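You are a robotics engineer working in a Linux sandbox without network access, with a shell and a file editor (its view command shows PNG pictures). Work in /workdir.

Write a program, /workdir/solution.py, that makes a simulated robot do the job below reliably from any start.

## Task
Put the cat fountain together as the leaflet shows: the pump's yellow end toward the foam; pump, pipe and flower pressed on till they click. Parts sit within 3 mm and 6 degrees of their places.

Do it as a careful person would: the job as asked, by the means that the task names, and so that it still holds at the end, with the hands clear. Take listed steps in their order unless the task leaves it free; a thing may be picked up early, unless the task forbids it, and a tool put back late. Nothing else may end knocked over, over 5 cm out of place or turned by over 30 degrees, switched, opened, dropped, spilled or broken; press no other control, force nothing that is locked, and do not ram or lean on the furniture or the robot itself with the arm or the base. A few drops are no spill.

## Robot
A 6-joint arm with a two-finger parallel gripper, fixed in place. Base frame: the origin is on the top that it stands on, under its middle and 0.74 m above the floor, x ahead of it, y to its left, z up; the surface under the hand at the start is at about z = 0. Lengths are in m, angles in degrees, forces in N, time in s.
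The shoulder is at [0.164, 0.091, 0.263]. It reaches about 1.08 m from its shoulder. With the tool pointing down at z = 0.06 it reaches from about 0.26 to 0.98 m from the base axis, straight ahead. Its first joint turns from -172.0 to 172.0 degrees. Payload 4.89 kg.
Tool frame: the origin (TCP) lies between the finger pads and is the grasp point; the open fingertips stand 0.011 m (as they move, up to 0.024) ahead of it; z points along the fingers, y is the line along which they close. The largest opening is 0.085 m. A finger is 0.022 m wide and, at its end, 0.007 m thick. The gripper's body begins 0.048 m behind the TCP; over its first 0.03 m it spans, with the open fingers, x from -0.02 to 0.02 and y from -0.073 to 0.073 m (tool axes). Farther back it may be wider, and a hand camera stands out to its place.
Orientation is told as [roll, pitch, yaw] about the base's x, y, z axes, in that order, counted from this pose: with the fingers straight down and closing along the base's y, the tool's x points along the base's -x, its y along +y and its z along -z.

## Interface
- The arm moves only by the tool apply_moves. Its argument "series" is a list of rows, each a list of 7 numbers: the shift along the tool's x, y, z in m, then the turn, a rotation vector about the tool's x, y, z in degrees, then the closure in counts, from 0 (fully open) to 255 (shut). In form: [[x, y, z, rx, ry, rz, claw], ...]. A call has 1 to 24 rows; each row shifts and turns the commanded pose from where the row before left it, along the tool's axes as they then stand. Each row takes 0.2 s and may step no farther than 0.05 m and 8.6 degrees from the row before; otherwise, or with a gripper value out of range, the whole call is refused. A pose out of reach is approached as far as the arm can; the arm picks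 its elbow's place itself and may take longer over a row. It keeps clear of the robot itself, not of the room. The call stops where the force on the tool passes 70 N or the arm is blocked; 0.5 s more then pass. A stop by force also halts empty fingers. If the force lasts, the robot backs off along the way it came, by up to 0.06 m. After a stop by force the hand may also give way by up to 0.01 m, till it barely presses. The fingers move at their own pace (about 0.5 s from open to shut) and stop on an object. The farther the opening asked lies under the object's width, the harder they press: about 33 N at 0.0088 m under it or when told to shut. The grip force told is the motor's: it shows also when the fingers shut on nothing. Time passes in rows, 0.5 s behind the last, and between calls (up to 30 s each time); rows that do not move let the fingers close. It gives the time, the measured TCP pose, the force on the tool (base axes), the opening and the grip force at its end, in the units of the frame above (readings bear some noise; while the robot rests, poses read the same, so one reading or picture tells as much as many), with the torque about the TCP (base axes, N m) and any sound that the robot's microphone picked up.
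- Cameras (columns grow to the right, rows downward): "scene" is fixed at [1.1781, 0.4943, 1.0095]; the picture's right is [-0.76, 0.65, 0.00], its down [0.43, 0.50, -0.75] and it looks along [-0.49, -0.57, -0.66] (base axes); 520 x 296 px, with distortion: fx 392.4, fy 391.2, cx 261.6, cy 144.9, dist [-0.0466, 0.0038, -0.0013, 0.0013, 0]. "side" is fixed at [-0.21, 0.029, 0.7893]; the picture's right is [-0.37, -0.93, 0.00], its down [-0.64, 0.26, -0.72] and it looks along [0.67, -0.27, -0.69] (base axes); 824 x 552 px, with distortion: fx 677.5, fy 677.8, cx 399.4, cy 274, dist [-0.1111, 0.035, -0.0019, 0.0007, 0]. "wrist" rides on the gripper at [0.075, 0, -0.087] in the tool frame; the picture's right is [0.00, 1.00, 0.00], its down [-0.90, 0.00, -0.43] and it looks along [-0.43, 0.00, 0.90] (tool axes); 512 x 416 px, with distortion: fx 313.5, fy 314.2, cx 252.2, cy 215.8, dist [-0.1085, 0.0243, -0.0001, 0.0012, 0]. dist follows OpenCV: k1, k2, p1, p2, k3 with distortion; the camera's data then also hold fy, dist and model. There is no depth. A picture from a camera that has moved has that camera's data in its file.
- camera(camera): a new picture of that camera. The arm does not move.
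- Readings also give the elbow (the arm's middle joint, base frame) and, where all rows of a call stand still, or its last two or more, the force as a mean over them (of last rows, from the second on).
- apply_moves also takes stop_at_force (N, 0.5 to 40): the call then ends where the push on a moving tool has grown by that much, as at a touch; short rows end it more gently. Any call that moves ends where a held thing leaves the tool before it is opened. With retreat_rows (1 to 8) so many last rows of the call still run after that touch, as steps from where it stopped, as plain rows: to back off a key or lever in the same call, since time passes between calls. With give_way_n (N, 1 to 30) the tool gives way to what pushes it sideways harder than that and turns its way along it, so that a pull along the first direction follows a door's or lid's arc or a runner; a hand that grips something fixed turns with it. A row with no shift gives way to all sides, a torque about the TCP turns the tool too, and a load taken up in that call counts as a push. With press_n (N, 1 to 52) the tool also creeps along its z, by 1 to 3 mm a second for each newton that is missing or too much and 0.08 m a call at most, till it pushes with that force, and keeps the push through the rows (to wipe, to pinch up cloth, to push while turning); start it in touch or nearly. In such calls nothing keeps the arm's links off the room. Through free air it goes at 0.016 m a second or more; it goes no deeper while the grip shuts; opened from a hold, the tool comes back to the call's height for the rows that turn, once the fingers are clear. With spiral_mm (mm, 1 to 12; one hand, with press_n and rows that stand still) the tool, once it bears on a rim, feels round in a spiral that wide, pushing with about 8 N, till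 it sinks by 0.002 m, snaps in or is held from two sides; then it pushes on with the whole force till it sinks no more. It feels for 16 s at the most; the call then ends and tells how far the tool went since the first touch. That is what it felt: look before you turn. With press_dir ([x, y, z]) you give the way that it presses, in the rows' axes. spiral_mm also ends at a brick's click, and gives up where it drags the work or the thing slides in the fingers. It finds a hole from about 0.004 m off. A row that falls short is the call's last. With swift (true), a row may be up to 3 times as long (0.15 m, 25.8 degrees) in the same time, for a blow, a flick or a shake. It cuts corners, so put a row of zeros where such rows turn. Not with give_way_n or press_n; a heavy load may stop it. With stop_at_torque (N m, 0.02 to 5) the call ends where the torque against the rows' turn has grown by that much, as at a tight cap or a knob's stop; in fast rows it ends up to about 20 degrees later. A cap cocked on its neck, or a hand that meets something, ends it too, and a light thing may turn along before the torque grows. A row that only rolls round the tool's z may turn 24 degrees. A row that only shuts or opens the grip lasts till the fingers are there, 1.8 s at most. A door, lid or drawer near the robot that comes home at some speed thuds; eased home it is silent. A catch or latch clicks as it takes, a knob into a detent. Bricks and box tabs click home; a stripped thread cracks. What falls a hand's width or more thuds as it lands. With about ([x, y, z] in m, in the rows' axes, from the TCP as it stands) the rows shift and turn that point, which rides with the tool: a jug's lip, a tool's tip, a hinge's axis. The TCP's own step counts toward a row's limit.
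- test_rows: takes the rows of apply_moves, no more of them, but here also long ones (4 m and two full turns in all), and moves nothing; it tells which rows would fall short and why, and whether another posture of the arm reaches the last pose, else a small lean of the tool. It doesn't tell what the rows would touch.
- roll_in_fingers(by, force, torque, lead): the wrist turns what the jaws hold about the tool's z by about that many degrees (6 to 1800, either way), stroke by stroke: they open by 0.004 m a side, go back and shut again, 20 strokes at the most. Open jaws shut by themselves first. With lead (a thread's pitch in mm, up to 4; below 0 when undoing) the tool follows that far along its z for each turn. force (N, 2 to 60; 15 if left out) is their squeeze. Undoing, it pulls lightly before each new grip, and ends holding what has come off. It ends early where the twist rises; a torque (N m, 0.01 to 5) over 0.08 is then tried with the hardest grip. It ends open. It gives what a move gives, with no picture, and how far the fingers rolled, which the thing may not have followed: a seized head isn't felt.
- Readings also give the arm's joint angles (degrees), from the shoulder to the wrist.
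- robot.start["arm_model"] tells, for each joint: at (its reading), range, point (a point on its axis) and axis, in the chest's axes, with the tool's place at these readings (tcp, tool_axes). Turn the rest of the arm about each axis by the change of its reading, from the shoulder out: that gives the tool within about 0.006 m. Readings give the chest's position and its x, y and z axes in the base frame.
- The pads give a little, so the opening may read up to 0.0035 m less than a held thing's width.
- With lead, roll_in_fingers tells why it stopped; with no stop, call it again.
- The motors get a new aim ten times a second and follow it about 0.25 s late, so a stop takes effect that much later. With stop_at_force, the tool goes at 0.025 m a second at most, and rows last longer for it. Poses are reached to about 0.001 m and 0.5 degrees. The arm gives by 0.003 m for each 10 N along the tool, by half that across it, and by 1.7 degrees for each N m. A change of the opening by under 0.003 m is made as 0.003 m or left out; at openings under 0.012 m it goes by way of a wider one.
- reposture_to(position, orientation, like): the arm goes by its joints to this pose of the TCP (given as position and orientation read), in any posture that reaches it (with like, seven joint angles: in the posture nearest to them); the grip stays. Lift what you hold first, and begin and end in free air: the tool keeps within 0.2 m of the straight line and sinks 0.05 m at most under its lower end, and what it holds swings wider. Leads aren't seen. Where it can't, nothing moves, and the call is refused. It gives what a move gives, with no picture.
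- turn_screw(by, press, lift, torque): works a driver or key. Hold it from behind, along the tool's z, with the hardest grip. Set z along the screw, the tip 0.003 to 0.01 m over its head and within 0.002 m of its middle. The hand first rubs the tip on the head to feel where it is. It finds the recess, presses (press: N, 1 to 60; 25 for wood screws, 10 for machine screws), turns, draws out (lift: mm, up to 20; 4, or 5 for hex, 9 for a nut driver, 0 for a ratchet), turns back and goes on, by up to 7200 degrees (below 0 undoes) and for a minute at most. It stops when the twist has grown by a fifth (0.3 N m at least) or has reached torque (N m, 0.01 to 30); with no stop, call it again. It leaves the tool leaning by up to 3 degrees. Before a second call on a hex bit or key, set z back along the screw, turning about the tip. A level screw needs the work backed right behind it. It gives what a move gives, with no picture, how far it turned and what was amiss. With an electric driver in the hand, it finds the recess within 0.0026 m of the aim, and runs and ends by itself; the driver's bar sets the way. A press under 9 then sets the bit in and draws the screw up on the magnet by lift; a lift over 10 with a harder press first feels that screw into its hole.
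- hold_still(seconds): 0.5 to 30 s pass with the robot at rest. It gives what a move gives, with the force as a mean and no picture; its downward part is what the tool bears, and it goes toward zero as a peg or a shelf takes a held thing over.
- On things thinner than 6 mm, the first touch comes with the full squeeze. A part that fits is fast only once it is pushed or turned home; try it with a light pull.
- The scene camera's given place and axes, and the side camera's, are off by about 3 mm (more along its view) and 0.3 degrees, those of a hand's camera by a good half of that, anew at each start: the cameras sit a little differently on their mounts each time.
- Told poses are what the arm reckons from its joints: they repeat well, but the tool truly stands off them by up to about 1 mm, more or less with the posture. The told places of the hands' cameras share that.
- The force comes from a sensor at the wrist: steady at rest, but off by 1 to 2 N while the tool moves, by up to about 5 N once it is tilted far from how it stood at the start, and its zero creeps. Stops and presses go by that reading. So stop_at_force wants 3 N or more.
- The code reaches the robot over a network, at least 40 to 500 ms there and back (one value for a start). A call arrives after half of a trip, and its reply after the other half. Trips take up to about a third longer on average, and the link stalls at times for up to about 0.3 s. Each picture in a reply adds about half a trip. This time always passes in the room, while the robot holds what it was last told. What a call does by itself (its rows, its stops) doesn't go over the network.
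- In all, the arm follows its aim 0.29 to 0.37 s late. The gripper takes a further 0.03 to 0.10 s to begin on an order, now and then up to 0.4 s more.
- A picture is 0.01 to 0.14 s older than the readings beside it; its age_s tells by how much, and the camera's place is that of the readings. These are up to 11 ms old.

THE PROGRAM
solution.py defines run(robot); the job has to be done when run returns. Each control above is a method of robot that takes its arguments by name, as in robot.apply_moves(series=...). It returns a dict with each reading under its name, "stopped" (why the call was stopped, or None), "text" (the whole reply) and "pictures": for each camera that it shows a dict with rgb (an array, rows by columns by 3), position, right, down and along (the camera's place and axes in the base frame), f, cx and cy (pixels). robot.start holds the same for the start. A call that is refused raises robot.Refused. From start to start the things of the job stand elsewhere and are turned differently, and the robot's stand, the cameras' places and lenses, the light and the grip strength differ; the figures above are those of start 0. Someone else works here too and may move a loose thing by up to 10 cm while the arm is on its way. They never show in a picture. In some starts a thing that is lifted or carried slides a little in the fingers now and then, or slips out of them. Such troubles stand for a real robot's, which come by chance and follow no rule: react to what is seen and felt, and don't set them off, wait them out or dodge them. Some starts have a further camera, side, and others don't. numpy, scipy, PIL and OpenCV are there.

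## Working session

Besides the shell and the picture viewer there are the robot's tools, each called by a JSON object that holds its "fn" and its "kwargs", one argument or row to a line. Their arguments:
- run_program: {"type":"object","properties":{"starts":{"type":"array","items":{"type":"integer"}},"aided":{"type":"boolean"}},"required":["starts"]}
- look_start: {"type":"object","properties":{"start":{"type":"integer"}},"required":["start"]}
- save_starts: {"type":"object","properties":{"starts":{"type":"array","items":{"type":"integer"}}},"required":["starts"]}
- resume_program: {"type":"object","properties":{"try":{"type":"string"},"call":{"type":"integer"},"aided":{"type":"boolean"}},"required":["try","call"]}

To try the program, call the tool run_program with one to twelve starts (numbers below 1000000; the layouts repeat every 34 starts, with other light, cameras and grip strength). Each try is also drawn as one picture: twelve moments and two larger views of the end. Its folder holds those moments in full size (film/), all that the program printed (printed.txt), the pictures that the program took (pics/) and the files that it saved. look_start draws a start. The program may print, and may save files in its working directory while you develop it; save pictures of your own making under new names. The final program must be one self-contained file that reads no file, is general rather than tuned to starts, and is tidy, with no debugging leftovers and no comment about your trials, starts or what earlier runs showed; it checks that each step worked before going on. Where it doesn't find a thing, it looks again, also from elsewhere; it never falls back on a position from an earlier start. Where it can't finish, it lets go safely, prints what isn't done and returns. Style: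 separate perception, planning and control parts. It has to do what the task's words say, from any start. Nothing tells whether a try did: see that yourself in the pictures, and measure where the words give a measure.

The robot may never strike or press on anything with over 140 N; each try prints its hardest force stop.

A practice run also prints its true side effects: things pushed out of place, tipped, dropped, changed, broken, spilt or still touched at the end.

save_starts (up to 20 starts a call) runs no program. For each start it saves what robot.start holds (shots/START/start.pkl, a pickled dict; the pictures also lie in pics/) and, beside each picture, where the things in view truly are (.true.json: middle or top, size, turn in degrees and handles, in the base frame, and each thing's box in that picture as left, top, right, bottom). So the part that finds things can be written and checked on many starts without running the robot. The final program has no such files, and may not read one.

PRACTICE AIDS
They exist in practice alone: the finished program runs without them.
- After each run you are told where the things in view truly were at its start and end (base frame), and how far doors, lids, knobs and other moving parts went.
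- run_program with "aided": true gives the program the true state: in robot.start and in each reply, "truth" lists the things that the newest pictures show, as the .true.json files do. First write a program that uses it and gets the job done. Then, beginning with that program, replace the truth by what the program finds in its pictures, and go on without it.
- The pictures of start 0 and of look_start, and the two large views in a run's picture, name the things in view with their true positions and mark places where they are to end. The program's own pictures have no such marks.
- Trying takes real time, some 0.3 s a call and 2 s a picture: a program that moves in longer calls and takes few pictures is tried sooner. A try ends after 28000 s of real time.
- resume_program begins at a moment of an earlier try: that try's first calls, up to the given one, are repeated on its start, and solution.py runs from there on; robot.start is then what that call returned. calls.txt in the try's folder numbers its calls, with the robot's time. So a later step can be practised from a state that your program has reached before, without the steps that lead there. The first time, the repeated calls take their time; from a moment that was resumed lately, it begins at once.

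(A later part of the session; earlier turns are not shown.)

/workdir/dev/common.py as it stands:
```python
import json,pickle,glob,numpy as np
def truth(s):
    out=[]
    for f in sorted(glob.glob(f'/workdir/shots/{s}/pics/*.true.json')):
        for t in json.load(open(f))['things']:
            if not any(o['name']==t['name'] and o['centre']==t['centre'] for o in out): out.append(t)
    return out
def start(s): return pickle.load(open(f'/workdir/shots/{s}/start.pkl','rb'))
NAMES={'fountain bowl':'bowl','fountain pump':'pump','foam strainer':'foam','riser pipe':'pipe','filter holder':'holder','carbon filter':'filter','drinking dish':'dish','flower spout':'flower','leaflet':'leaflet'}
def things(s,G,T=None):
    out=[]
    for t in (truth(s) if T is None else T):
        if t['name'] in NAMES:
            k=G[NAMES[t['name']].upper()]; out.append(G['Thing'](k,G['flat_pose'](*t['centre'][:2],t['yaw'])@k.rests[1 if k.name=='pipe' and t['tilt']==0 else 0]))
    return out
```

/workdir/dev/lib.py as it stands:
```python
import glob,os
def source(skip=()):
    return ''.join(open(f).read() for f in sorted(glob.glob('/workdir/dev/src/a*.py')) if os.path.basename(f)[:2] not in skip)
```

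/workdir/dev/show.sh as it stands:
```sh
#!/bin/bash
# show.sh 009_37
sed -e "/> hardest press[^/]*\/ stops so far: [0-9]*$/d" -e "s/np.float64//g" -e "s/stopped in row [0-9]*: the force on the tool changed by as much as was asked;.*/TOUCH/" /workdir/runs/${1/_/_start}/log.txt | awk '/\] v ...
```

View /workdir/dev/a.png

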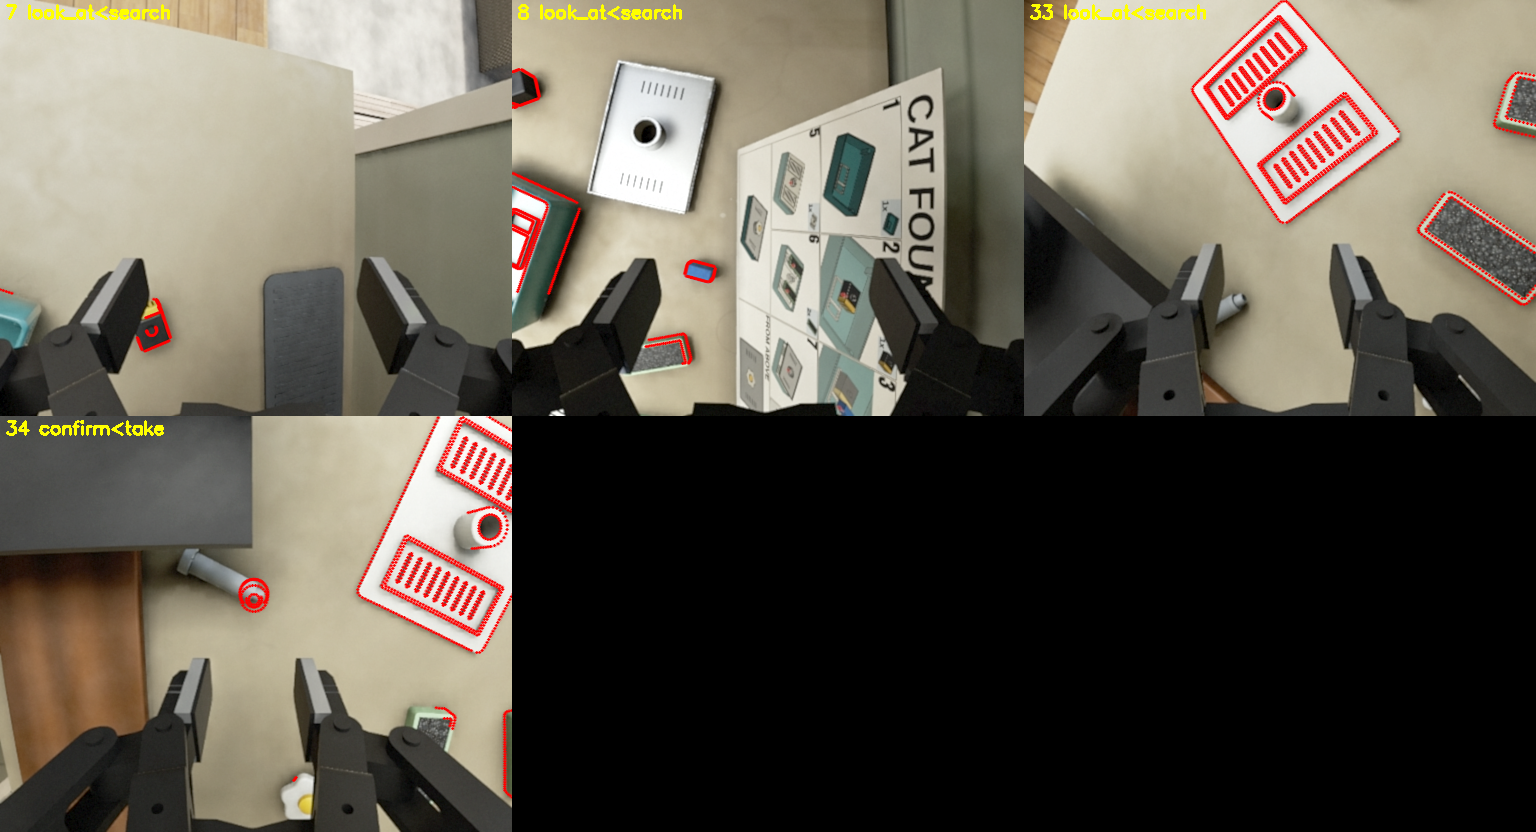

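{"fn": "run_program", "kwargs": {
  "starts": [108,109,110,111,112,113,114,115,116,117,118,119]
}}

```text
start 108: the program ran to its end; ended at 455 s after 225 calls; force stops 0; side effects: none; picture: runs/035_start108/film.png
truly, at the start (base frame, m): fountain bowl middle [0.65, -0.112, 0.035], turned 87.0 degrees; foam strainer middle [0.79, -0.171, 0.014], turned 46.0 degrees; filter holder middle [0.265, -0.244, 0.015], turned 177.0 degrees; carbon filter middle [0.495, -0.234, 0.008], turned -180.0 degrees; carbon filter middle [0.439, -0.399, 0.008], turned 45.0 degrees; drinking dish middle [0.88, -0.451, 0.017], turned 112.0 degrees; fountain pump middle [0.847, -0.283, 0.02], turned 154.0 degrees; riser pipe middle [0.477, -0.14, 0.011], turned -5.0 degrees; flower spout middle [0.1, -0.312, 0.014], turned -100.0 degrees; leaflet middle [0.54, -0.596, 0.133], turned -179.0 degrees
truly, at the end (base frame, m): fountain bowl middle [0.65, -0.112, 0.035], turned 87.0 degrees; foam strainer middle [0.652, -0.073, 0.02], turned 88.0 degrees; filter holder middle [0.65, -0.112, 0.063], turned -93.0 degrees; carbon filter middle [0.652, -0.057, 0.06], turned -92.0 degrees; carbon filter middle [0.648, -0.168, 0.06], turned 87.0 degrees; drinking dish middle [0.65, -0.112, 0.081], turned 87.0 degrees; fountain pump middle [0.65, -0.112, 0.026], turned 87.0 degrees; riser pipe middle [0.65, -0.112, 0.076], turned -115.0 degrees; flower spout middle [0.65, -0.112, 0.118], turned -32.0 degrees
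second filter: the part has been moved
The fountain is put together.

start 109: the program ran to its end; ended at 370 s after 214 calls; force stops 0; side effects: none; picture: runs/035_start109/film.png
truly, at the start (base frame, m): fountain bowl middle [0.563, -0.2, 0.035], turned -180.0 degrees; foam strainer middle [0.696, -0.258, 0.014], turned -31.0 degrees; filter holder middle [0.31, -0.226, 0.015], turned 91.0 degrees; carbon filter middle [0.45, -0.39, 0.008], turned -76.0 degrees; carbon filter middle [0.186, -0.433, 0.008], turned 99.0 degrees; drinking dish middle [0.717, -0.377, 0.017], turned 4.0 degrees; fountain pump middle [0.9, -0.2, 0.02], turned -35.0 degrees; riser pipe middle [0.313, -0.531, 0.011], turned -167.0 degrees; flower spout middle [0.16, -0.286, 0.014], turned -166.0 degrees
truly, at the end (base frame, m): fountain bowl middle [0.561, -0.199, 0.035], turned -180.0 degrees; foam strainer middle [0.521, -0.199, 0.02], turned 0.0 degrees; filter holder middle [0.561, -0.199, 0.063], turned -180.0 degrees; carbon filter middle [0.507, -0.199, 0.06], turned 0.0 degrees; carbon filter middle [0.616, -0.199, 0.06], turned -180.0 degrees; drinking dish middle [0.561, -0.2, 0.081], turned 0.0 degrees; fountain pump middle [0.561, -0.199, 0.026], turned -179.0 degrees; riser pipe middle [0.561, -0.199, 0.076], turned 107.0 degrees; flower spout middle [0.561, -0.199, 0.118], turned -59.0 degrees; leaflet middle [0.583, -0.625, 0.133], turned 179.0 degrees
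second filter: the part has been moved
The fountain is put together.

start 110: the program ran to its end; ended at 377 s after 221 calls; force stops 0; side effects: none; picture: runs/035_start110/film.png
truly, at the start (base frame, m): fountain bowl middle [0.44, -0.139, 0.035], turned 63.0 degrees; foam strainer middle [0.382, 0.313, 0.014], turned 169.0 degrees; filter holder middle [0.595, -0.323, 0.015], turned -37.0 degrees; carbon filter middle [0.657, -0.086, 0.008], turned 140.0 degrees; carbon filter middle [0.895, -0.287, 0.008], turned 158.0 degrees; drinking dish middle [0.39, 0.117, 0.017], turned -145.0 degrees; fountain pump middle [0.485, 0.316, 0.02], turned -79.0 degrees; riser pipe middle [0.725, -0.186, 0.011], turned -61.0 degrees; flower spout middle [0.891, -0.088, 0.014], turned 75.0 degrees; leaflet middle [0.759, 0.165, 0.133], turned -52.0 degrees
truly, at the end (base frame, m): fountain bowl middle [0.44, -0.139, 0.035], turned 63.0 degrees; foam strainer middle [0.46, -0.104, 0.02], turned 62.0 degrees; filter holder middle [0.44, -0.138, 0.063], turned -117.0 degrees; carbon filter middle [0.466, -0.089, 0.06], turned 63.0 degrees; carbon filter middle [0.416, -0.186, 0.06], turned 63.0 degrees; drinking dish middle [0.441, -0.139, 0.081], turned -117.0 degrees; fountain pump middle [0.44, -0.139, 0.026], turned 63.0 degrees; riser pipe middle [0.44, -0.139, 0.076], turned 107.0 degrees; flower spout middle [0.44, -0.139, 0.118], turned 63.0 degrees
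The fountain is put together.

start 111: the program ran to its end; ended at 380 s after 207 calls; force stops 0; side effects: none; picture: runs/035_start111/film.png
truly, at the start (base frame, m): fountain bowl middle [0.567, -0.265, 0.035], turned -90.0 degrees; foam strainer middle [0.825, -0.194, 0.014], turned 177.0 degrees; filter holder middle [0.333, -0.201, 0.015], turned -60.0 degrees; carbon filter middle [0.31, -0.396, 0.008], turned 132.0 degrees; carbon filter middle [0.228, -0.516, 0.008], turned 58.0 degrees; drinking dish middle [0.787, -0.47, 0.017], turned -106.0 degrees; fountain pump middle [0.595, -0.454, 0.02], turned -102.0 degrees; riser pipe middle [0.126, -0.341, 0.011], turned -37.0 degrees; flower spout middle [0.43, -0.397, 0.014], turned -148.0 degrees; leaflet middle [0.459, -0.692, 0.133], turned 179.0 degrees
truly, at the end (base frame, m): fountain bowl middle [0.567, -0.265, 0.035], turned -90.0 degrees; foam strainer middle [0.567, -0.305, 0.02], turned -90.0 degrees; filter holder middle [0.568, -0.264, 0.063], turned -90.0 degrees; carbon filter middle [0.568, -0.319, 0.06], turned 90.0 degrees; carbon filter middle [0.567, -0.209, 0.06], turned 90.0 degrees; drinking dish middle [0.567, -0.265, 0.081], turned -90.0 degrees; fountain pump middle [0.567, -0.265, 0.026], turned -89.0 degrees; riser pipe middle [0.567, -0.265, 0.076], turned -169.0 degrees; flower spout middle [0.567, -0.265, 0.118], turned -150.0 degrees
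filter holder: the part has been moved
The fountain is put together.

start 112: the program ran to its end; ended at 379 s after 211 calls; force stops 0; side effects: none; picture: runs/035_start112/film.png
truly, at the start (base frame, m): fountain bowl middle [0.354, 0.042, 0.035], turned -45.0 degrees; foam strainer middle [0.311, 0.336, 0.014], turned 100.0 degrees; filter holder middle [0.486, -0.183, 0.015], turned 46.0 degrees; carbon filter middle [0.497, 0.201, 0.008], turned 41.0 degrees; carbon filter middle [0.755, -0.106, 0.008], turned -69.0 degrees; drinking dish middle [0.183, 0.199, 0.017], turned -63.0 degrees; fountain pump middle [0.128, 0.377, 0.02], turned 146.0 degrees; riser pipe middle [0.593, -0.071, 0.011], turned 178.0 degrees; flower spout middle [0.604, 0.071, 0.014], turned -71.0 degrees
truly, at the end (base frame, m): fountain bowl middle [0.353, 0.042, 0.035], turned -45.0 degrees; foam strainer middle [0.382, 0.014, 0.02], turned 135.0 degrees; filter holder middle [0.353, 0.041, 0.063], turned 135.0 degrees; carbon filter middle [0.393, 0.002, 0.06], turned -45.0 degrees; carbon filter middle [0.314, 0.08, 0.06], turned -45.0 degrees; drinking dish middle [0.353, 0.043, 0.081], turned -45.0 degrees; fountain pump middle [0.353, 0.042, 0.026], turned -45.0 degrees; riser pipe middle [0.353, 0.042, 0.076], turned 78.0 degrees; flower spout middle [0.353, 0.042, 0.118], turned -105.0 degrees; leaflet middle [0.586, 0.364, 0.133], turned -46.0 degrees
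The fountain is put together.

start 113: the program ran to its end; ended at 439 s after 211 calls; force stops 0; side effects: none; picture: runs/035_start113/film.png
truly, at the start (base frame, m): fountain bowl middle [0.612, -0.243, 0.035], turned 90.0 degrees; foam strainer middle [0.71, -0.466, 0.014], turned 132.0 degrees; filter holder middle [0.396, -0.144, 0.015], turned 93.0 degrees; carbon filter middle [0.414, -0.402, 0.008], turned 43.0 degrees; carbon filter middle [0.183, -0.363, 0.008], turned 175.0 degrees; drinking dish middle [0.906, -0.507, 0.017], turned 87.0 degrees; fountain pump middle [0.77, -0.28, 0.02], turned 176.0 degrees; riser pipe middle [0.301, -0.478, 0.011], turned -23.0 degrees; flower spout middle [0.298, -0.354, 0.014], turned -129.0 degrees
truly, at the end (base frame, m): fountain bowl middle [0.613, -0.242, 0.035], turned 90.0 degrees; foam strainer middle [0.612, -0.202, 0.02], turned 90.0 degrees; filter holder middle [0.613, -0.243, 0.063], turned 90.0 degrees; carbon filter middle [0.613, -0.188, 0.06], turned 91.0 degrees; carbon filter middle [0.613, -0.298, 0.06], turned -90.0 degrees; drinking dish middle [0.613, -0.242, 0.081], turned 90.0 degrees; fountain pump middle [0.613, -0.242, 0.026], turned 90.0 degrees; riser pipe middle [0.613, -0.242, 0.076], turned 166.0 degrees; flower spout middle [0.613, -0.242, 0.118], turned -90.0 degrees
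pump: the part has been moved
The fountain is put together.

start 114: the program ran to its end; ended at 673 s after 338 calls; force stops 0; side effects: none; picture: runs/035_start114/film.png
truly, at the start (base frame, m): fountain bowl middle [0.537, -0.154, 0.035], turned 2.0 degrees; foam strainer middle [0.79, -0.26, 0.014], turned 128.0 degrees; filter holder middle [0.245, -0.253, 0.015], turned 158.0 degrees; carbon filter middle [0.419, -0.439, 0.008], turned 35.0 degrees; carbon filter middle [0.141, -0.488, 0.008], turned -106.0 degrees; drinking dish middle [0.649, -0.394, 0.017], turned 5.0 degrees; fountain pump middle [0.715, -0.271, 0.02], turned 175.0 degrees; riser pipe middle [0.147, -0.393, 0.011], turned -164.0 degrees; flower spout middle [0.491, -0.325, 0.014], turned -97.0 degrees
truly, at the end (base frame, m): fountain bowl middle [0.538, -0.154, 0.035], turned 2.0 degrees; foam strainer middle [0.578, -0.153, 0.02], turned 2.0 degrees; filter holder middle [0.538, -0.154, 0.063], turned -178.0 degrees; carbon filter middle [0.594, -0.152, 0.06], turned 2.0 degrees; carbon filter middle [0.484, -0.157, 0.06], turned 2.0 degrees; drinking dish middle [0.538, -0.154, 0.081], turned 2.0 degrees; fountain pump middle [0.538, -0.154, 0.026], turned 1.0 degrees; riser pipe middle [0.538, -0.154, 0.076], turned 145.0 degrees; flower spout middle [0.538, -0.154, 0.118], turned -58.0 degrees
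pump: the part has slipped on the way
then: the part has left the fingers
pump: the part has been moved
pump: the part has not clicked
pump: the part has not clicked
pump: the part has not clicked
filter holder: the part has been moved
dish: the part has slipped on the way
then: the part has left the fingers
The fountain is put together.

start 115: the program ran to its end; ended at 400 s after 221 calls; force stops 0; side effects: none; picture: runs/035_start115/film.png
truly, at the start (base frame, m): fountain bowl middle [0.413, 0.066, 0.035], turned 3.0 degrees; foam strainer middle [0.165, 0.252, 0.014], turned 32.0 degrees; filter holder middle [0.717, 0.144, 0.015], turned 11.0 degrees; carbon filter middle [0.611, 0.456, 0.008], turned 48.0 degrees; carbon filter middle [0.848, 0.399, 0.008], turned 7.0 degrees; drinking dish middle [0.33, 0.28, 0.017], turned -3.0 degrees; fountain pump middle [0.135, 0.611, 0.02], turned 0.0 degrees; riser pipe middle [0.68, 0.265, 0.011], turned -177.0 degrees; flower spout middle [0.502, 0.358, 0.014], turned -143.0 degrees; leaflet middle [0.492, 0.633, 0.133], turned 3.0 degrees
truly, at the end (base frame, m): fountain bowl middle [0.413, 0.066, 0.035], turned 3.0 degrees; foam strainer middle [0.452, 0.068, 0.02], turned -177.0 degrees; filter holder middle [0.413, 0.066, 0.063], turned 3.0 degrees; carbon filter middle [0.469, 0.068, 0.06], turned 3.0 degrees; carbon filter middle [0.358, 0.063, 0.06], turned 3.0 degrees; drinking dish middle [0.413, 0.066, 0.081], turned 3.0 degrees; fountain pump middle [0.413, 0.066, 0.026], turned 3.0 degrees; riser pipe middle [0.413, 0.066, 0.076], turned -44.0 degrees; flower spout middle [0.413, 0.066, 0.118], turned -177.0 degrees
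first filter: the part has slipped on the way
then: the part has left the fingers
The fountain is put together.

start 116: the program ran to its end; ended at 2103 s after 811 calls; force stops 0; side effects: none; picture: runs/035_start116/film.png
truly, at the start (base frame, m): fountain bowl middle [0.379, -0.505, 0.035], turned -6.0 degrees; foam strainer middle [0.395, -0.121, 0.014], turned -89.0 degrees; filter holder middle [0.283, -0.723, 0.015], turned -93.0 degrees; carbon filter middle [0.544, -0.878, 0.008], turned -115.0 degrees; carbon filter middle [0.478, -0.684, 0.008], turned 121.0 degrees; drinking dish middle [0.403, -0.294, 0.017], turned -88.0 degrees; fountain pump middle [0.235, -0.353, 0.02], turned -173.0 degrees; riser pipe middle [0.051, -0.639, 0.011], turned 115.0 degrees; flower spout middle [0.041, -0.74, 0.014], turned -159.0 degrees
truly, at the end (base frame, m): fountain bowl middle [0.379, -0.505, 0.035], turned -6.0 degrees; foam strainer middle [0.418, -0.51, 0.02], turned 174.0 degrees; filter holder middle [0.379, -0.506, 0.063], turned -6.0 degrees; carbon filter middle [0.325, -0.5, 0.06], turned 174.0 degrees; carbon filter middle [0.435, -0.512, 0.06], turned 174.0 degrees; drinking dish middle [0.379, -0.506, 0.081], turned 174.0 degrees; fountain pump middle [0.379, -0.505, 0.026], turned -6.0 degrees; riser pipe middle [0.379, -0.505, 0.076], turned 105.0 degrees; flower spout middle [0.379, -0.505, 0.118], turned 54.0 degrees; leaflet middle [0.666, -0.488, 0.133], turned -94.0 degrees
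pipe: the part has been moved
pipe: the part has been moved
flower: the part has slipped on the way
then: the part has left the fingers
flower: the part is not where it was seen
flower: the part was not found
flower: the part was not found
flower: the part was not found
The fountain is put together.

start 117: the program ran to its end; ended at 435 s after 224 calls; force stops 0; side effects: none; picture: runs/035_start117/film.png
truly, at the start (base frame, m): fountain bowl middle [0.542, -0.246, 0.035], turned -177.0 degrees; foam strainer middle [0.892, -0.336, 0.014], turned -10.0 degrees; filter holder middle [0.322, -0.111, 0.015], turned 77.0 degrees; carbon filter middle [0.519, -0.397, 0.008], turned 176.0 degrees; carbon filter middle [0.15, -0.424, 0.008], turned -108.0 degrees; drinking dish middle [0.756, -0.379, 0.017], turned 84.0 degrees; fountain pump middle [0.825, -0.199, 0.02], turned 95.0 degrees; riser pipe middle [0.322, -0.285, 0.011], turned 20.0 degrees; flower spout middle [0.421, -0.446, 0.014], turned 121.0 degrees
truly, at the end (base frame, m): fountain bowl middle [0.542, -0.246, 0.035], turned -177.0 degrees; foam strainer middle [0.501, -0.248, 0.02], turned 3.0 degrees; filter holder middle [0.542, -0.247, 0.063], turned 3.0 degrees; carbon filter middle [0.487, -0.25, 0.06], turned -177.0 degrees; carbon filter middle [0.598, -0.245, 0.06], turned 3.0 degrees; drinking dish middle [0.542, -0.247, 0.081], turned 3.0 degrees; fountain pump middle [0.542, -0.246, 0.026], turned -177.0 degrees; riser pipe middle [0.542, -0.246, 0.076], turned 81.0 degrees; flower spout middle [0.542, -0.246, 0.118], turned 123.0 degrees; leaflet middle [0.446, -0.614, 0.133], turned 178.0 degrees
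first filter: the part has slipped on the way
then: the part has left the fingers
The fountain is put together.

start 118: the program ran to its end; ended at 410 s after 241 calls; force stops 0; side effects: none; picture: runs/035_start118/film.png
truly, at the start (base frame, m): fountain bowl middle [0.526, -0.193, 0.035], turned 95.0 degrees; foam strainer middle [0.929, -0.216, 0.014], turned 149.0 degrees; filter holder middle [0.309, -0.111, 0.015], turned 81.0 degrees; carbon filter middle [0.5, -0.407, 0.008], turned -132.0 degrees; carbon filter middle [0.326, -0.407, 0.008], turned -16.0 degrees; drinking dish middle [0.738, -0.381, 0.017], turned 92.0 degrees; fountain pump middle [0.73, -0.195, 0.02], turned 123.0 degrees; riser pipe middle [0.198, -0.392, 0.011], turned 117.0 degrees; flower spout middle [0.308, -0.291, 0.014], turned -84.0 degrees; leaflet middle [0.552, -0.627, 0.133], turned -180.0 degrees
truly, at the end (base frame, m): fountain bowl middle [0.526, -0.193, 0.035], turned 95.0 degrees; foam strainer middle [0.523, -0.153, 0.02], turned 95.0 degrees; filter holder middle [0.526, -0.193, 0.063], turned 95.0 degrees; carbon filter middle [0.521, -0.139, 0.06], turned -85.0 degrees; carbon filter middle [0.53, -0.248, 0.06], turned 95.0 degrees; drinking dish middle [0.525, -0.193, 0.081], turned 95.0 degrees; fountain pump middle [0.526, -0.193, 0.026], turned 95.0 degrees; riser pipe middle [0.526, -0.193, 0.076], turned -152.0 degrees; flower spout middle [0.526, -0.193, 0.118], turned -25.0 degrees
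foam: the part has slipped on the way
then: the part has left the fingers
The fountain is put together.

start 119: the program ran to its end; ended at 1511 s after 382 calls; force stops 0; side effects: none; picture: runs/035_start119/film.png
truly, at the start (base frame, m): fountain bowl middle [0.516, -0.23, 0.035], turned -84.0 degrees; foam strainer middle [0.768, -0.536, 0.014], turned -58.0 degrees; filter holder middle [0.305, -0.207, 0.015], turned -168.0 degrees; carbon filter middle [0.593, -0.424, 0.008], turned 116.0 degrees; carbon filter middle [0.369, -0.44, 0.008], turned -60.0 degrees; drinking dish middle [0.849, -0.297, 0.017], turned -69.0 degrees; fountain pump middle [0.686, -0.201, 0.02], turned 84.0 degrees; riser pipe middle [0.115, -0.479, 0.011], turned 62.0 degrees; flower spout middle [0.228, -0.415, 0.014], turned -44.0 degrees
truly, at the end (base frame, m): fountain bowl middle [0.516, -0.23, 0.035], turned -84.0 degrees; foam strainer middle [0.768, -0.536, 0.014], turned -58.0 degrees; filter holder middle [0.305, -0.207, 0.015], turned -168.0 degrees; carbon filter middle [0.593, -0.424, 0.008], turned 116.0 degrees; carbon filter middle [0.369, -0.44, 0.008], turned -60.0 degrees; drinking dish middle [0.849, -0.297, 0.017], turned -69.0 degrees; fountain pump middle [0.686, -0.201, 0.02], turned 84.0 degrees; riser pipe middle [0.115, -0.479, 0.011], turned 62.0 degrees; flower spout middle [0.228, -0.415, 0.014], turned -44.0 degrees; long oak board middle [-0.02, -0.37, 0.008], turned 179.0 degrees
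pump: the part is not where it was seen
pump: there is no way to take the part there
pump: the part has been moved
pump: the part is not where it was seen
pump: the part is not where it was seen
pump: there is no clear way
pump: there is no clear way
pump: there is no clear way
pump: there is no clear way
pump: the part is not where it was seen
Stopped: gave up on the pump
Not done: pump, foam, pipe, filter holder, first filter, second filter, dish, flower
```

```bash
cd /workdir/dev; ./show.sh 035_119 | cut -c1-200 | head -90; python3 vw.py 035_119 1.0 1 2 3 4 5 6 7 8 9
```

```text
[0] landmarks 0.63 0.75 None
v1 [7] bowl [0.72, 0.53, 0.5, 0.36] None
v2 [13] bowl [0.64, 0.48, 0.43, 0.29] None
v3 [19] bowl [0.42, 0.36, 0.34, 0.27] None
v4 [30] bowl [0.69, 0.49, 0.46, 0.35] None
[30] mount [-0.21 -1.04 -1.38] [-0.02  0.12  0.08] [(0.6004229565519288), (0.42378779058938887)] None
v5 [34] leaflet [ -5.05 -11.46   0.72] 0.9 55
[34] spot [('filter', 0.29, None), ('foam', 0.55, None), ('foam', 0.28, None), ('foam', 0.28, None)]
[34] missing ['pump', 'pipe', 'holder', 'filter', 'filter', 'dish', 'flower'] 0.13
v6 [44] spot [('dish', 0.28, None), ('pump', 0.22, None), ('foam', 0.8, None)]
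[44] missing ['pump', 'pipe', 'holder', 'filter', 'filter', 'dish', 'flower'] 0.13
v7 [56] leaflet [ 0.61 -0.21  0.04] 0.89 104
[56] spot []
[56] missing ['pump', 'pipe', 'holder', 'filter', 'filter', 'dish', 'flower'] 0.13
v8 [65] leaflet [ 0.01 -0.95  0.03] 0.73 230
[65] spot [('filter', 0.28, None)]
[65] missing ['pump', 'pipe', 'holder', 'filter', 'filter', 'dish', 'flower'] 0.13
v9 [75] spot [('foam', 0.41, None), ('foam', 0.4, None), ('foam', 0.39, None), ('foam', 0.34, None)]
[75] missing ['pump', 'pipe', 'holder', 'filter', 'filter', 'dish', 'flower'] 0.13
v10 [85] leaflet [-0.34 -0.37 -0.04] 0.72 329
[85] spot [('filter', 0.32, None), ('foam', 0.77, None)]
[85] missing ['pump', 'pipe', 'holder', 'filter', 'filter', 'dish', 'flower'] 0.13
v11 [94] leaflet [0.01 0.15 0.05] 0.71 433
[94] spot [('filter', 0.27, None), ('pump', 0.22, None), ('pump', 0.2, None)]
[94] missing ['pump', 'pipe', 'holder', 'filter', 'filter', 'dish', 'flower'] 0.13
v12 [104] spot [('filter', 0.3, None), ('filter', 0.27, None), ('foam', 0.34, None), ('foam', 0.31, None), ('foam', 0.27, None)]
[104] missing ['pump', 'pipe', 'holder', 'filter', 'filter', 'dish', 'flower'] 0.13
v13 [115] spot [('foam', 0.83, None)]
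[115] missing ['pump', 'pipe', 'holder', 'filter', 'filter', 'dish', 'flower'] 0.13
v14 [126] spot [('dish', 0.32, None), ('dish', 0.28, None), ('pump', 0.5, None), ('holder', 0.54, None), ('holder', 0.35, None)]
[126] missing ['pipe', 'holder', 'filter', 'filter', 'dish', 'flower'] 0.13
v15 [136] spot []
[136] missing ['pipe', 'holder', 'filter', 'filter', 'dish', 'flower'] 0.13
v16 [141] spot []
[141] missing ['pipe', 'holder', 'filter', 'filter', 'dish', 'flower'] 0.13
v17 [145] spot []
[145] missing ['pipe', 'holder', 'filter', 'filter', 'dish', 'flower'] 0.13
v18 [150] spot []
[150] missing ['pipe', 'holder', 'filter', 'filter', 'dish', 'flower'] 0.13
v19 [154] spot []
[154] missing ['pipe', 'holder', 'filter', 'filter', 'dish', 'flower'] 0.13
[154] missing ['pipe', 'holder', 'filter', 'filter', 'dish', 'flower'] 0.0
v20 [158] spot []
[158] missing ['pipe', 'holder', 'filter', 'filter', 'dish', 'flower'] 0.13
v21 [166] spot [('pump', 0.24, None), ('foam', 0.31, None)]
[166] missing ['pipe', 'holder', 'filter', 'filter', 'dish', 'flower'] 0.13
v22 [172] spot [('holder', 0.34, None), ('foam', 0.29, None), ('foam', 0.28, None)]
[172] missing ['pipe', 'holder', 'filter', 'filter', 'dish', 'flower'] 0.13
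v23 [180] spot [('pump', 0.27, None)]
[180] missing ['pipe', 'holder', 'filter', 'filter', 'dish', 'flower'] 0.13
v24 [191] spot []
[191] missing ['pipe', 'holder', 'filter', 'filter', 'dish', 'flower'] 0.13
v25 [198] spot [('pump', 0.39, None), ('foam', 0.58, None), ('foam', 0.54, None), ('foam', 0.44, None), ('foam', 0.42, None)]
[198] missing ['pipe', 'holder', 'filter', 'filter', 'dish', 'flower'] 0.13
v26 [205] spot []
[205] missing ['pipe', 'holder', 'filter', 'filter', 'dish', 'flower'] 0.13
v27 [217] spot []
[217] missing ['pipe', 'holder', 'filter', 'filter', 'dish', 'flower'] 0.13
v28 [224] spot []
[224] missing ['pipe', 'holder', 'filter', 'filter', 'dish', 'flower'] 0.13
v29 [232] spot []
[232] missing ['pipe', 'holder', 'filter', 'filter', 'dish', 'flower'] 0.13
v30 [242] spot [('foam', 0.36, None)]
[242] missing ['pipe', 'holder', 'filter', 'filter', 'dish', 'flower'] 0.13
v31 [247] spot [('filter', 0.27, None)]
[247] missing ['pipe', 'holder', 'filter', 'filter', 'dish', 'flower'] 0.13
v32 [253] spot []
[253] missing ['pipe', 'holder', 'filter', 'filter', 'dish', 'flower'] 0.13
v33 [262] spot []
[262] missing ['pipe', 'holder', 'filter', 'filter', 'dish', 'flower'] 0.13
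v34 [271] spot [('foam', 0.76, None)]
[271] missing ['pipe', 'holder', 'filter', 'filter', 'dish', 'flower'] 0.13
v35 [276] spot []
[276] missing ['pipe', 'holder', 'filter', 'filter', 'dish', 'flower'] 0.13
v36 [281] spot []
[281] missing ['pipe', 'holder', 'filter', 'filter', 'dish', 'flower'] 0.13
v37 [288] spot [('foam', 0.4, None)]
[288] missing ['pipe', 'holder', 'filter', 'filter', 'dish', 'flower'] 0.13
v38 [299] spot [('holder', 0.37, None)]
[299] missing ['pipe', 'holder', 'filter', 'filter', 'dish', 'flower'] 0.13
v39 [304] spot [('foam', 0.29, None)]
[304] missing ['pipe', 'holder', 'filter', 'filter', 'dish', 'flower'] 0.13
v40 [311] spot [('dish', 0.28, None)]
[311] missing ['pipe', 'holder', 'filter', 'filter', 'dish', 'flower'] 0.13
v41 [316] spot [('filter', 0.28, None)]
[316] missing ['pipe', 'holder', 'filter', 'filter', 'dish', 'flower'] 0.13
[316] missing ['pipe', 'holder', 'filter', 'filter', 'dish', 'flower'] 0.0
[316] PLAN pump True 0.21 0.03 0.0
v42 [322] lying pump 0.23 None 1.5
v43 [324] lying pump 0.21 None 0.62
```

View /workdir/dev/a.png

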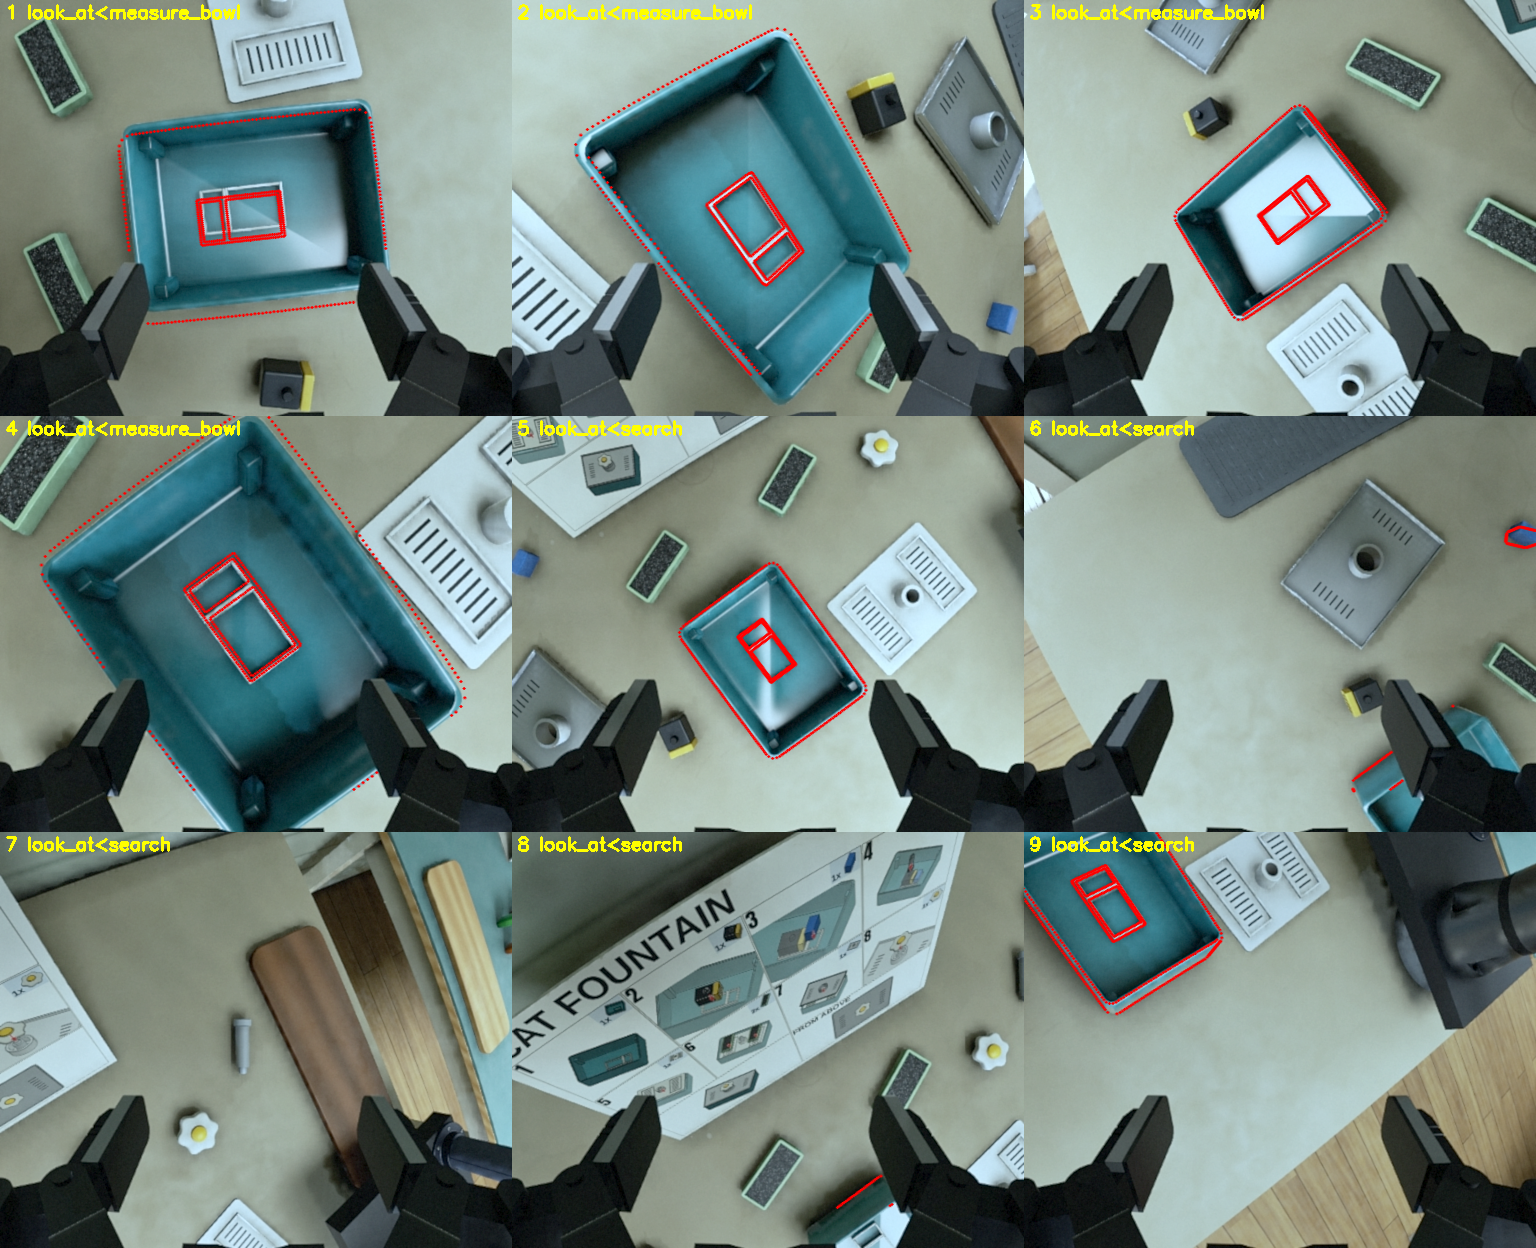

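View /workdir/runs/035_start119/film.png

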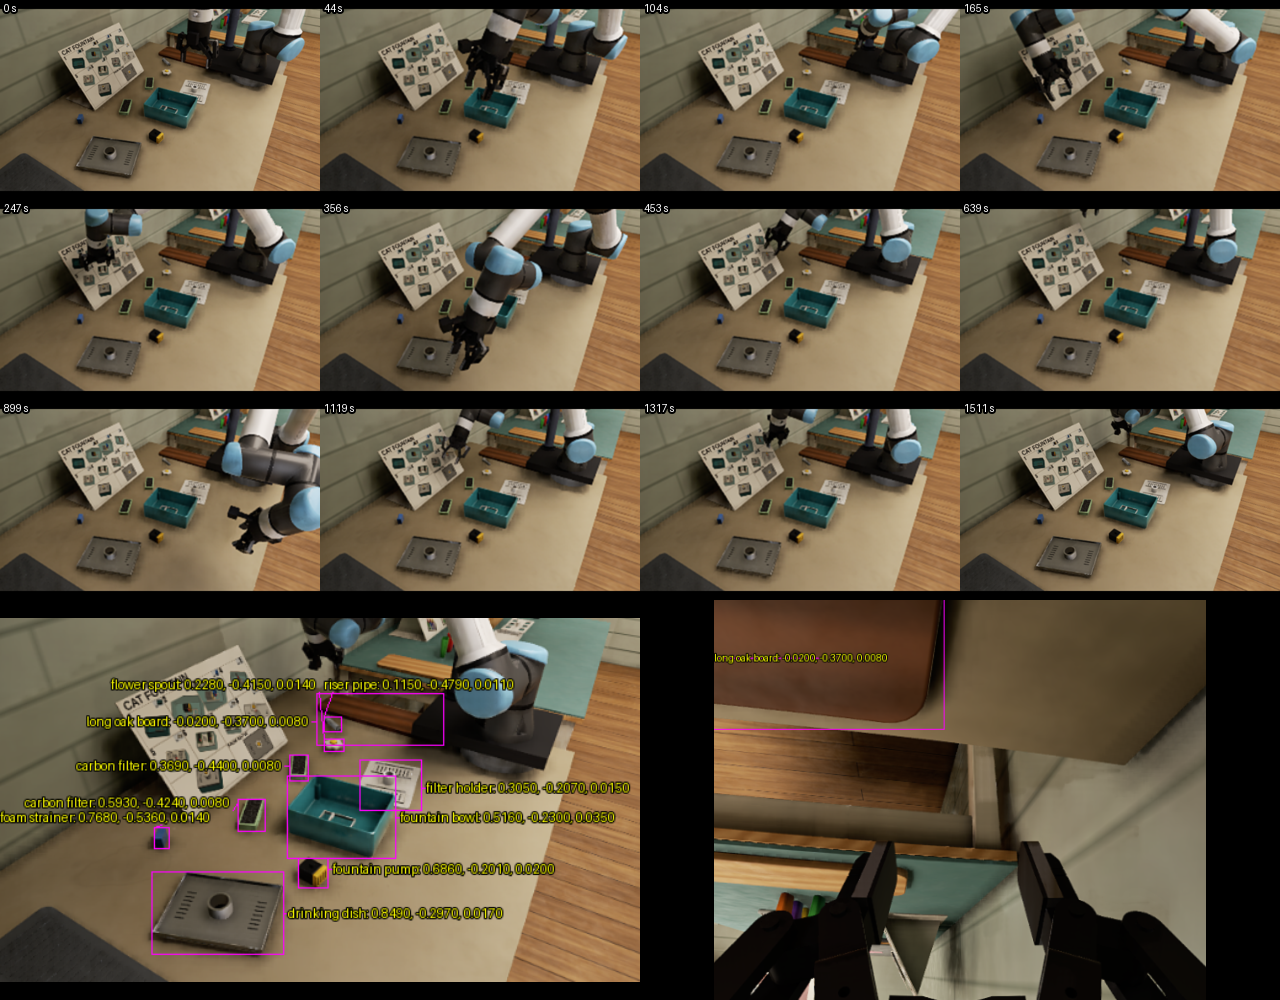

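{"fn": "save_starts", "kwargs": {
  "starts": [1000,1001,1002,1003,1004,1005,1006,1007,1008,1009,1010,1011,1012,1013,1014,1015,1016,1017,1018,1019]
}}

```text
shots/1000: start.pkl, pics/000_scene.true.json, pics/000_wrist.true.json, pics/000_side.true.json
shots/1001: start.pkl, pics/000_scene.true.json, pics/000_wrist.true.json, pics/000_side.true.json
shots/1002: start.pkl, pics/000_scene.true.json, pics/000_wrist.true.json, pics/000_side.true.json
shots/1003: start.pkl, pics/000_scene.true.json, pics/000_wrist.true.json, pics/000_side.true.json
shots/1004: start.pkl, pics/000_scene.true.json, pics/000_wrist.true.json, pics/000_side.true.json
shots/1005: start.pkl, pics/000_scene.true.json, pics/000_wrist.true.json, pics/000_side.true.json
shots/1006: start.pkl, pics/000_scene.true.json, pics/000_wrist.true.json, pics/000_side.true.json
shots/1007: start.pkl, pics/000_scene.true.json, pics/000_wrist.true.json, pics/000_side.true.json
shots/1008: start.pkl, pics/000_scene.true.json, pics/000_wrist.true.json, pics/000_side.true.json
shots/1009: start.pkl, pics/000_scene.true.json, pics/000_wrist.true.json, pics/000_side.true.json
shots/1010: start.pkl, pics/000_scene.true.json, pics/000_wrist.true.json, pics/000_side.true.json
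shots/1011: start.pkl, pics/000_scene.true.json, pics/000_wrist.true.json, pics/000_side.true.json
shots/1012: start.pkl, pics/000_scene.true.json, pics/000_wrist.true.json, pics/000_side.true.json
shots/1013: start.pkl, pics/000_scene.true.json, pics/000_wrist.true.json, pics/000_side.true.json
shots/1014: start.pkl, pics/000_scene.true.json, pics/000_wrist.true.json, pics/000_side.true.json
shots/1015: start.pkl, pics/000_scene.true.json, pics/000_wrist.true.json, pics/000_side.true.json
shots/1016: start.pkl, pics/000_scene.true.json, pics/000_wrist.true.json, pics/000_side.true.json
shots/1017: start.pkl, pics/000_scene.true.json, pics/000_wrist.true.json, pics/000_side.true.json
shots/1018: start.pkl, pics/000_scene.true.json, pics/000_wrist.true.json, pics/000_side.true.json
shots/1019: start.pkl, pics/000_scene.true.json, pics/000_wrist.true.json, pics/000_side.true.json
```

```bash
cd /workdir/dev; ls ../shots | wc -l; ls ../shots/1000 ../shots/1000/pics; cat lib.py; cat t_find.py | head -40
```

```text
54
../shots/1000:
pics
start.pkl

../shots/1000/pics:
000_scene.json
000_scene.png
000_scene.true.json
000_side.json
000_side.png
000_side.true.json
000_wrist.json
000_wrist.png
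000_wrist.true.json
import glob,os
def source(skip=()):
    return ''.join(open(f).read() for f in sorted(glob.glob('/workdir/dev/src/a*.py')) if os.path.basename(f)[:2] not in skip)
import lib; exec(lib.source())
from common import *
from vis import gam,grid,save
import time,pickle
def overlay(v,im,kind,P,c=(255,0,0)):
    i,p=kind.shape.visible(inverse(v.camera)@P)
    for u in v.project(moved(P,p)): cv2.circle(im,tuple(np.rint(u).astype(int)),0,c,-1)
if __name__=='__main__':
  ims=[];L={}
  for s in range(34):
    d=start(s); T=things(s,globals()); v=View(d['pictures']['scene']); im=gam(v.rgb,.7).copy(); t=time.time()
    F=Overhead(v,(0.3,0),1.3,0.008).find(LEAFLET); t1=time.time()-t
    B=Overhead(v,(0.3,0),1.0,0.004,STAND+Thing(LEAFLET,F[0].pose).solids()).find(BOWL)
    o=[]
    for k,f in((LEAFLET,F),(BOWL,B)):
        tr=[x for x in T if x.kind is k]
        o.append((np.round([x.score for x in f],2).tolist(),[round(distance(tr[0].pose,f[0].pose)*1e3),round(turn_between(tr[0].pose,f[0].pose),1)] if tr else None))
        overlay(v,im,k,f[0].pose)
    L[s]=F[0].pose
    print(s,o,round(t1,1),round(time.time()-t,1)); ims.append(im)
  pickle.dump(L,open('leaflets.pkl','wb')); save('a',grid(ims[:18],3)); save('b',grid(ims[18:],3))
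```

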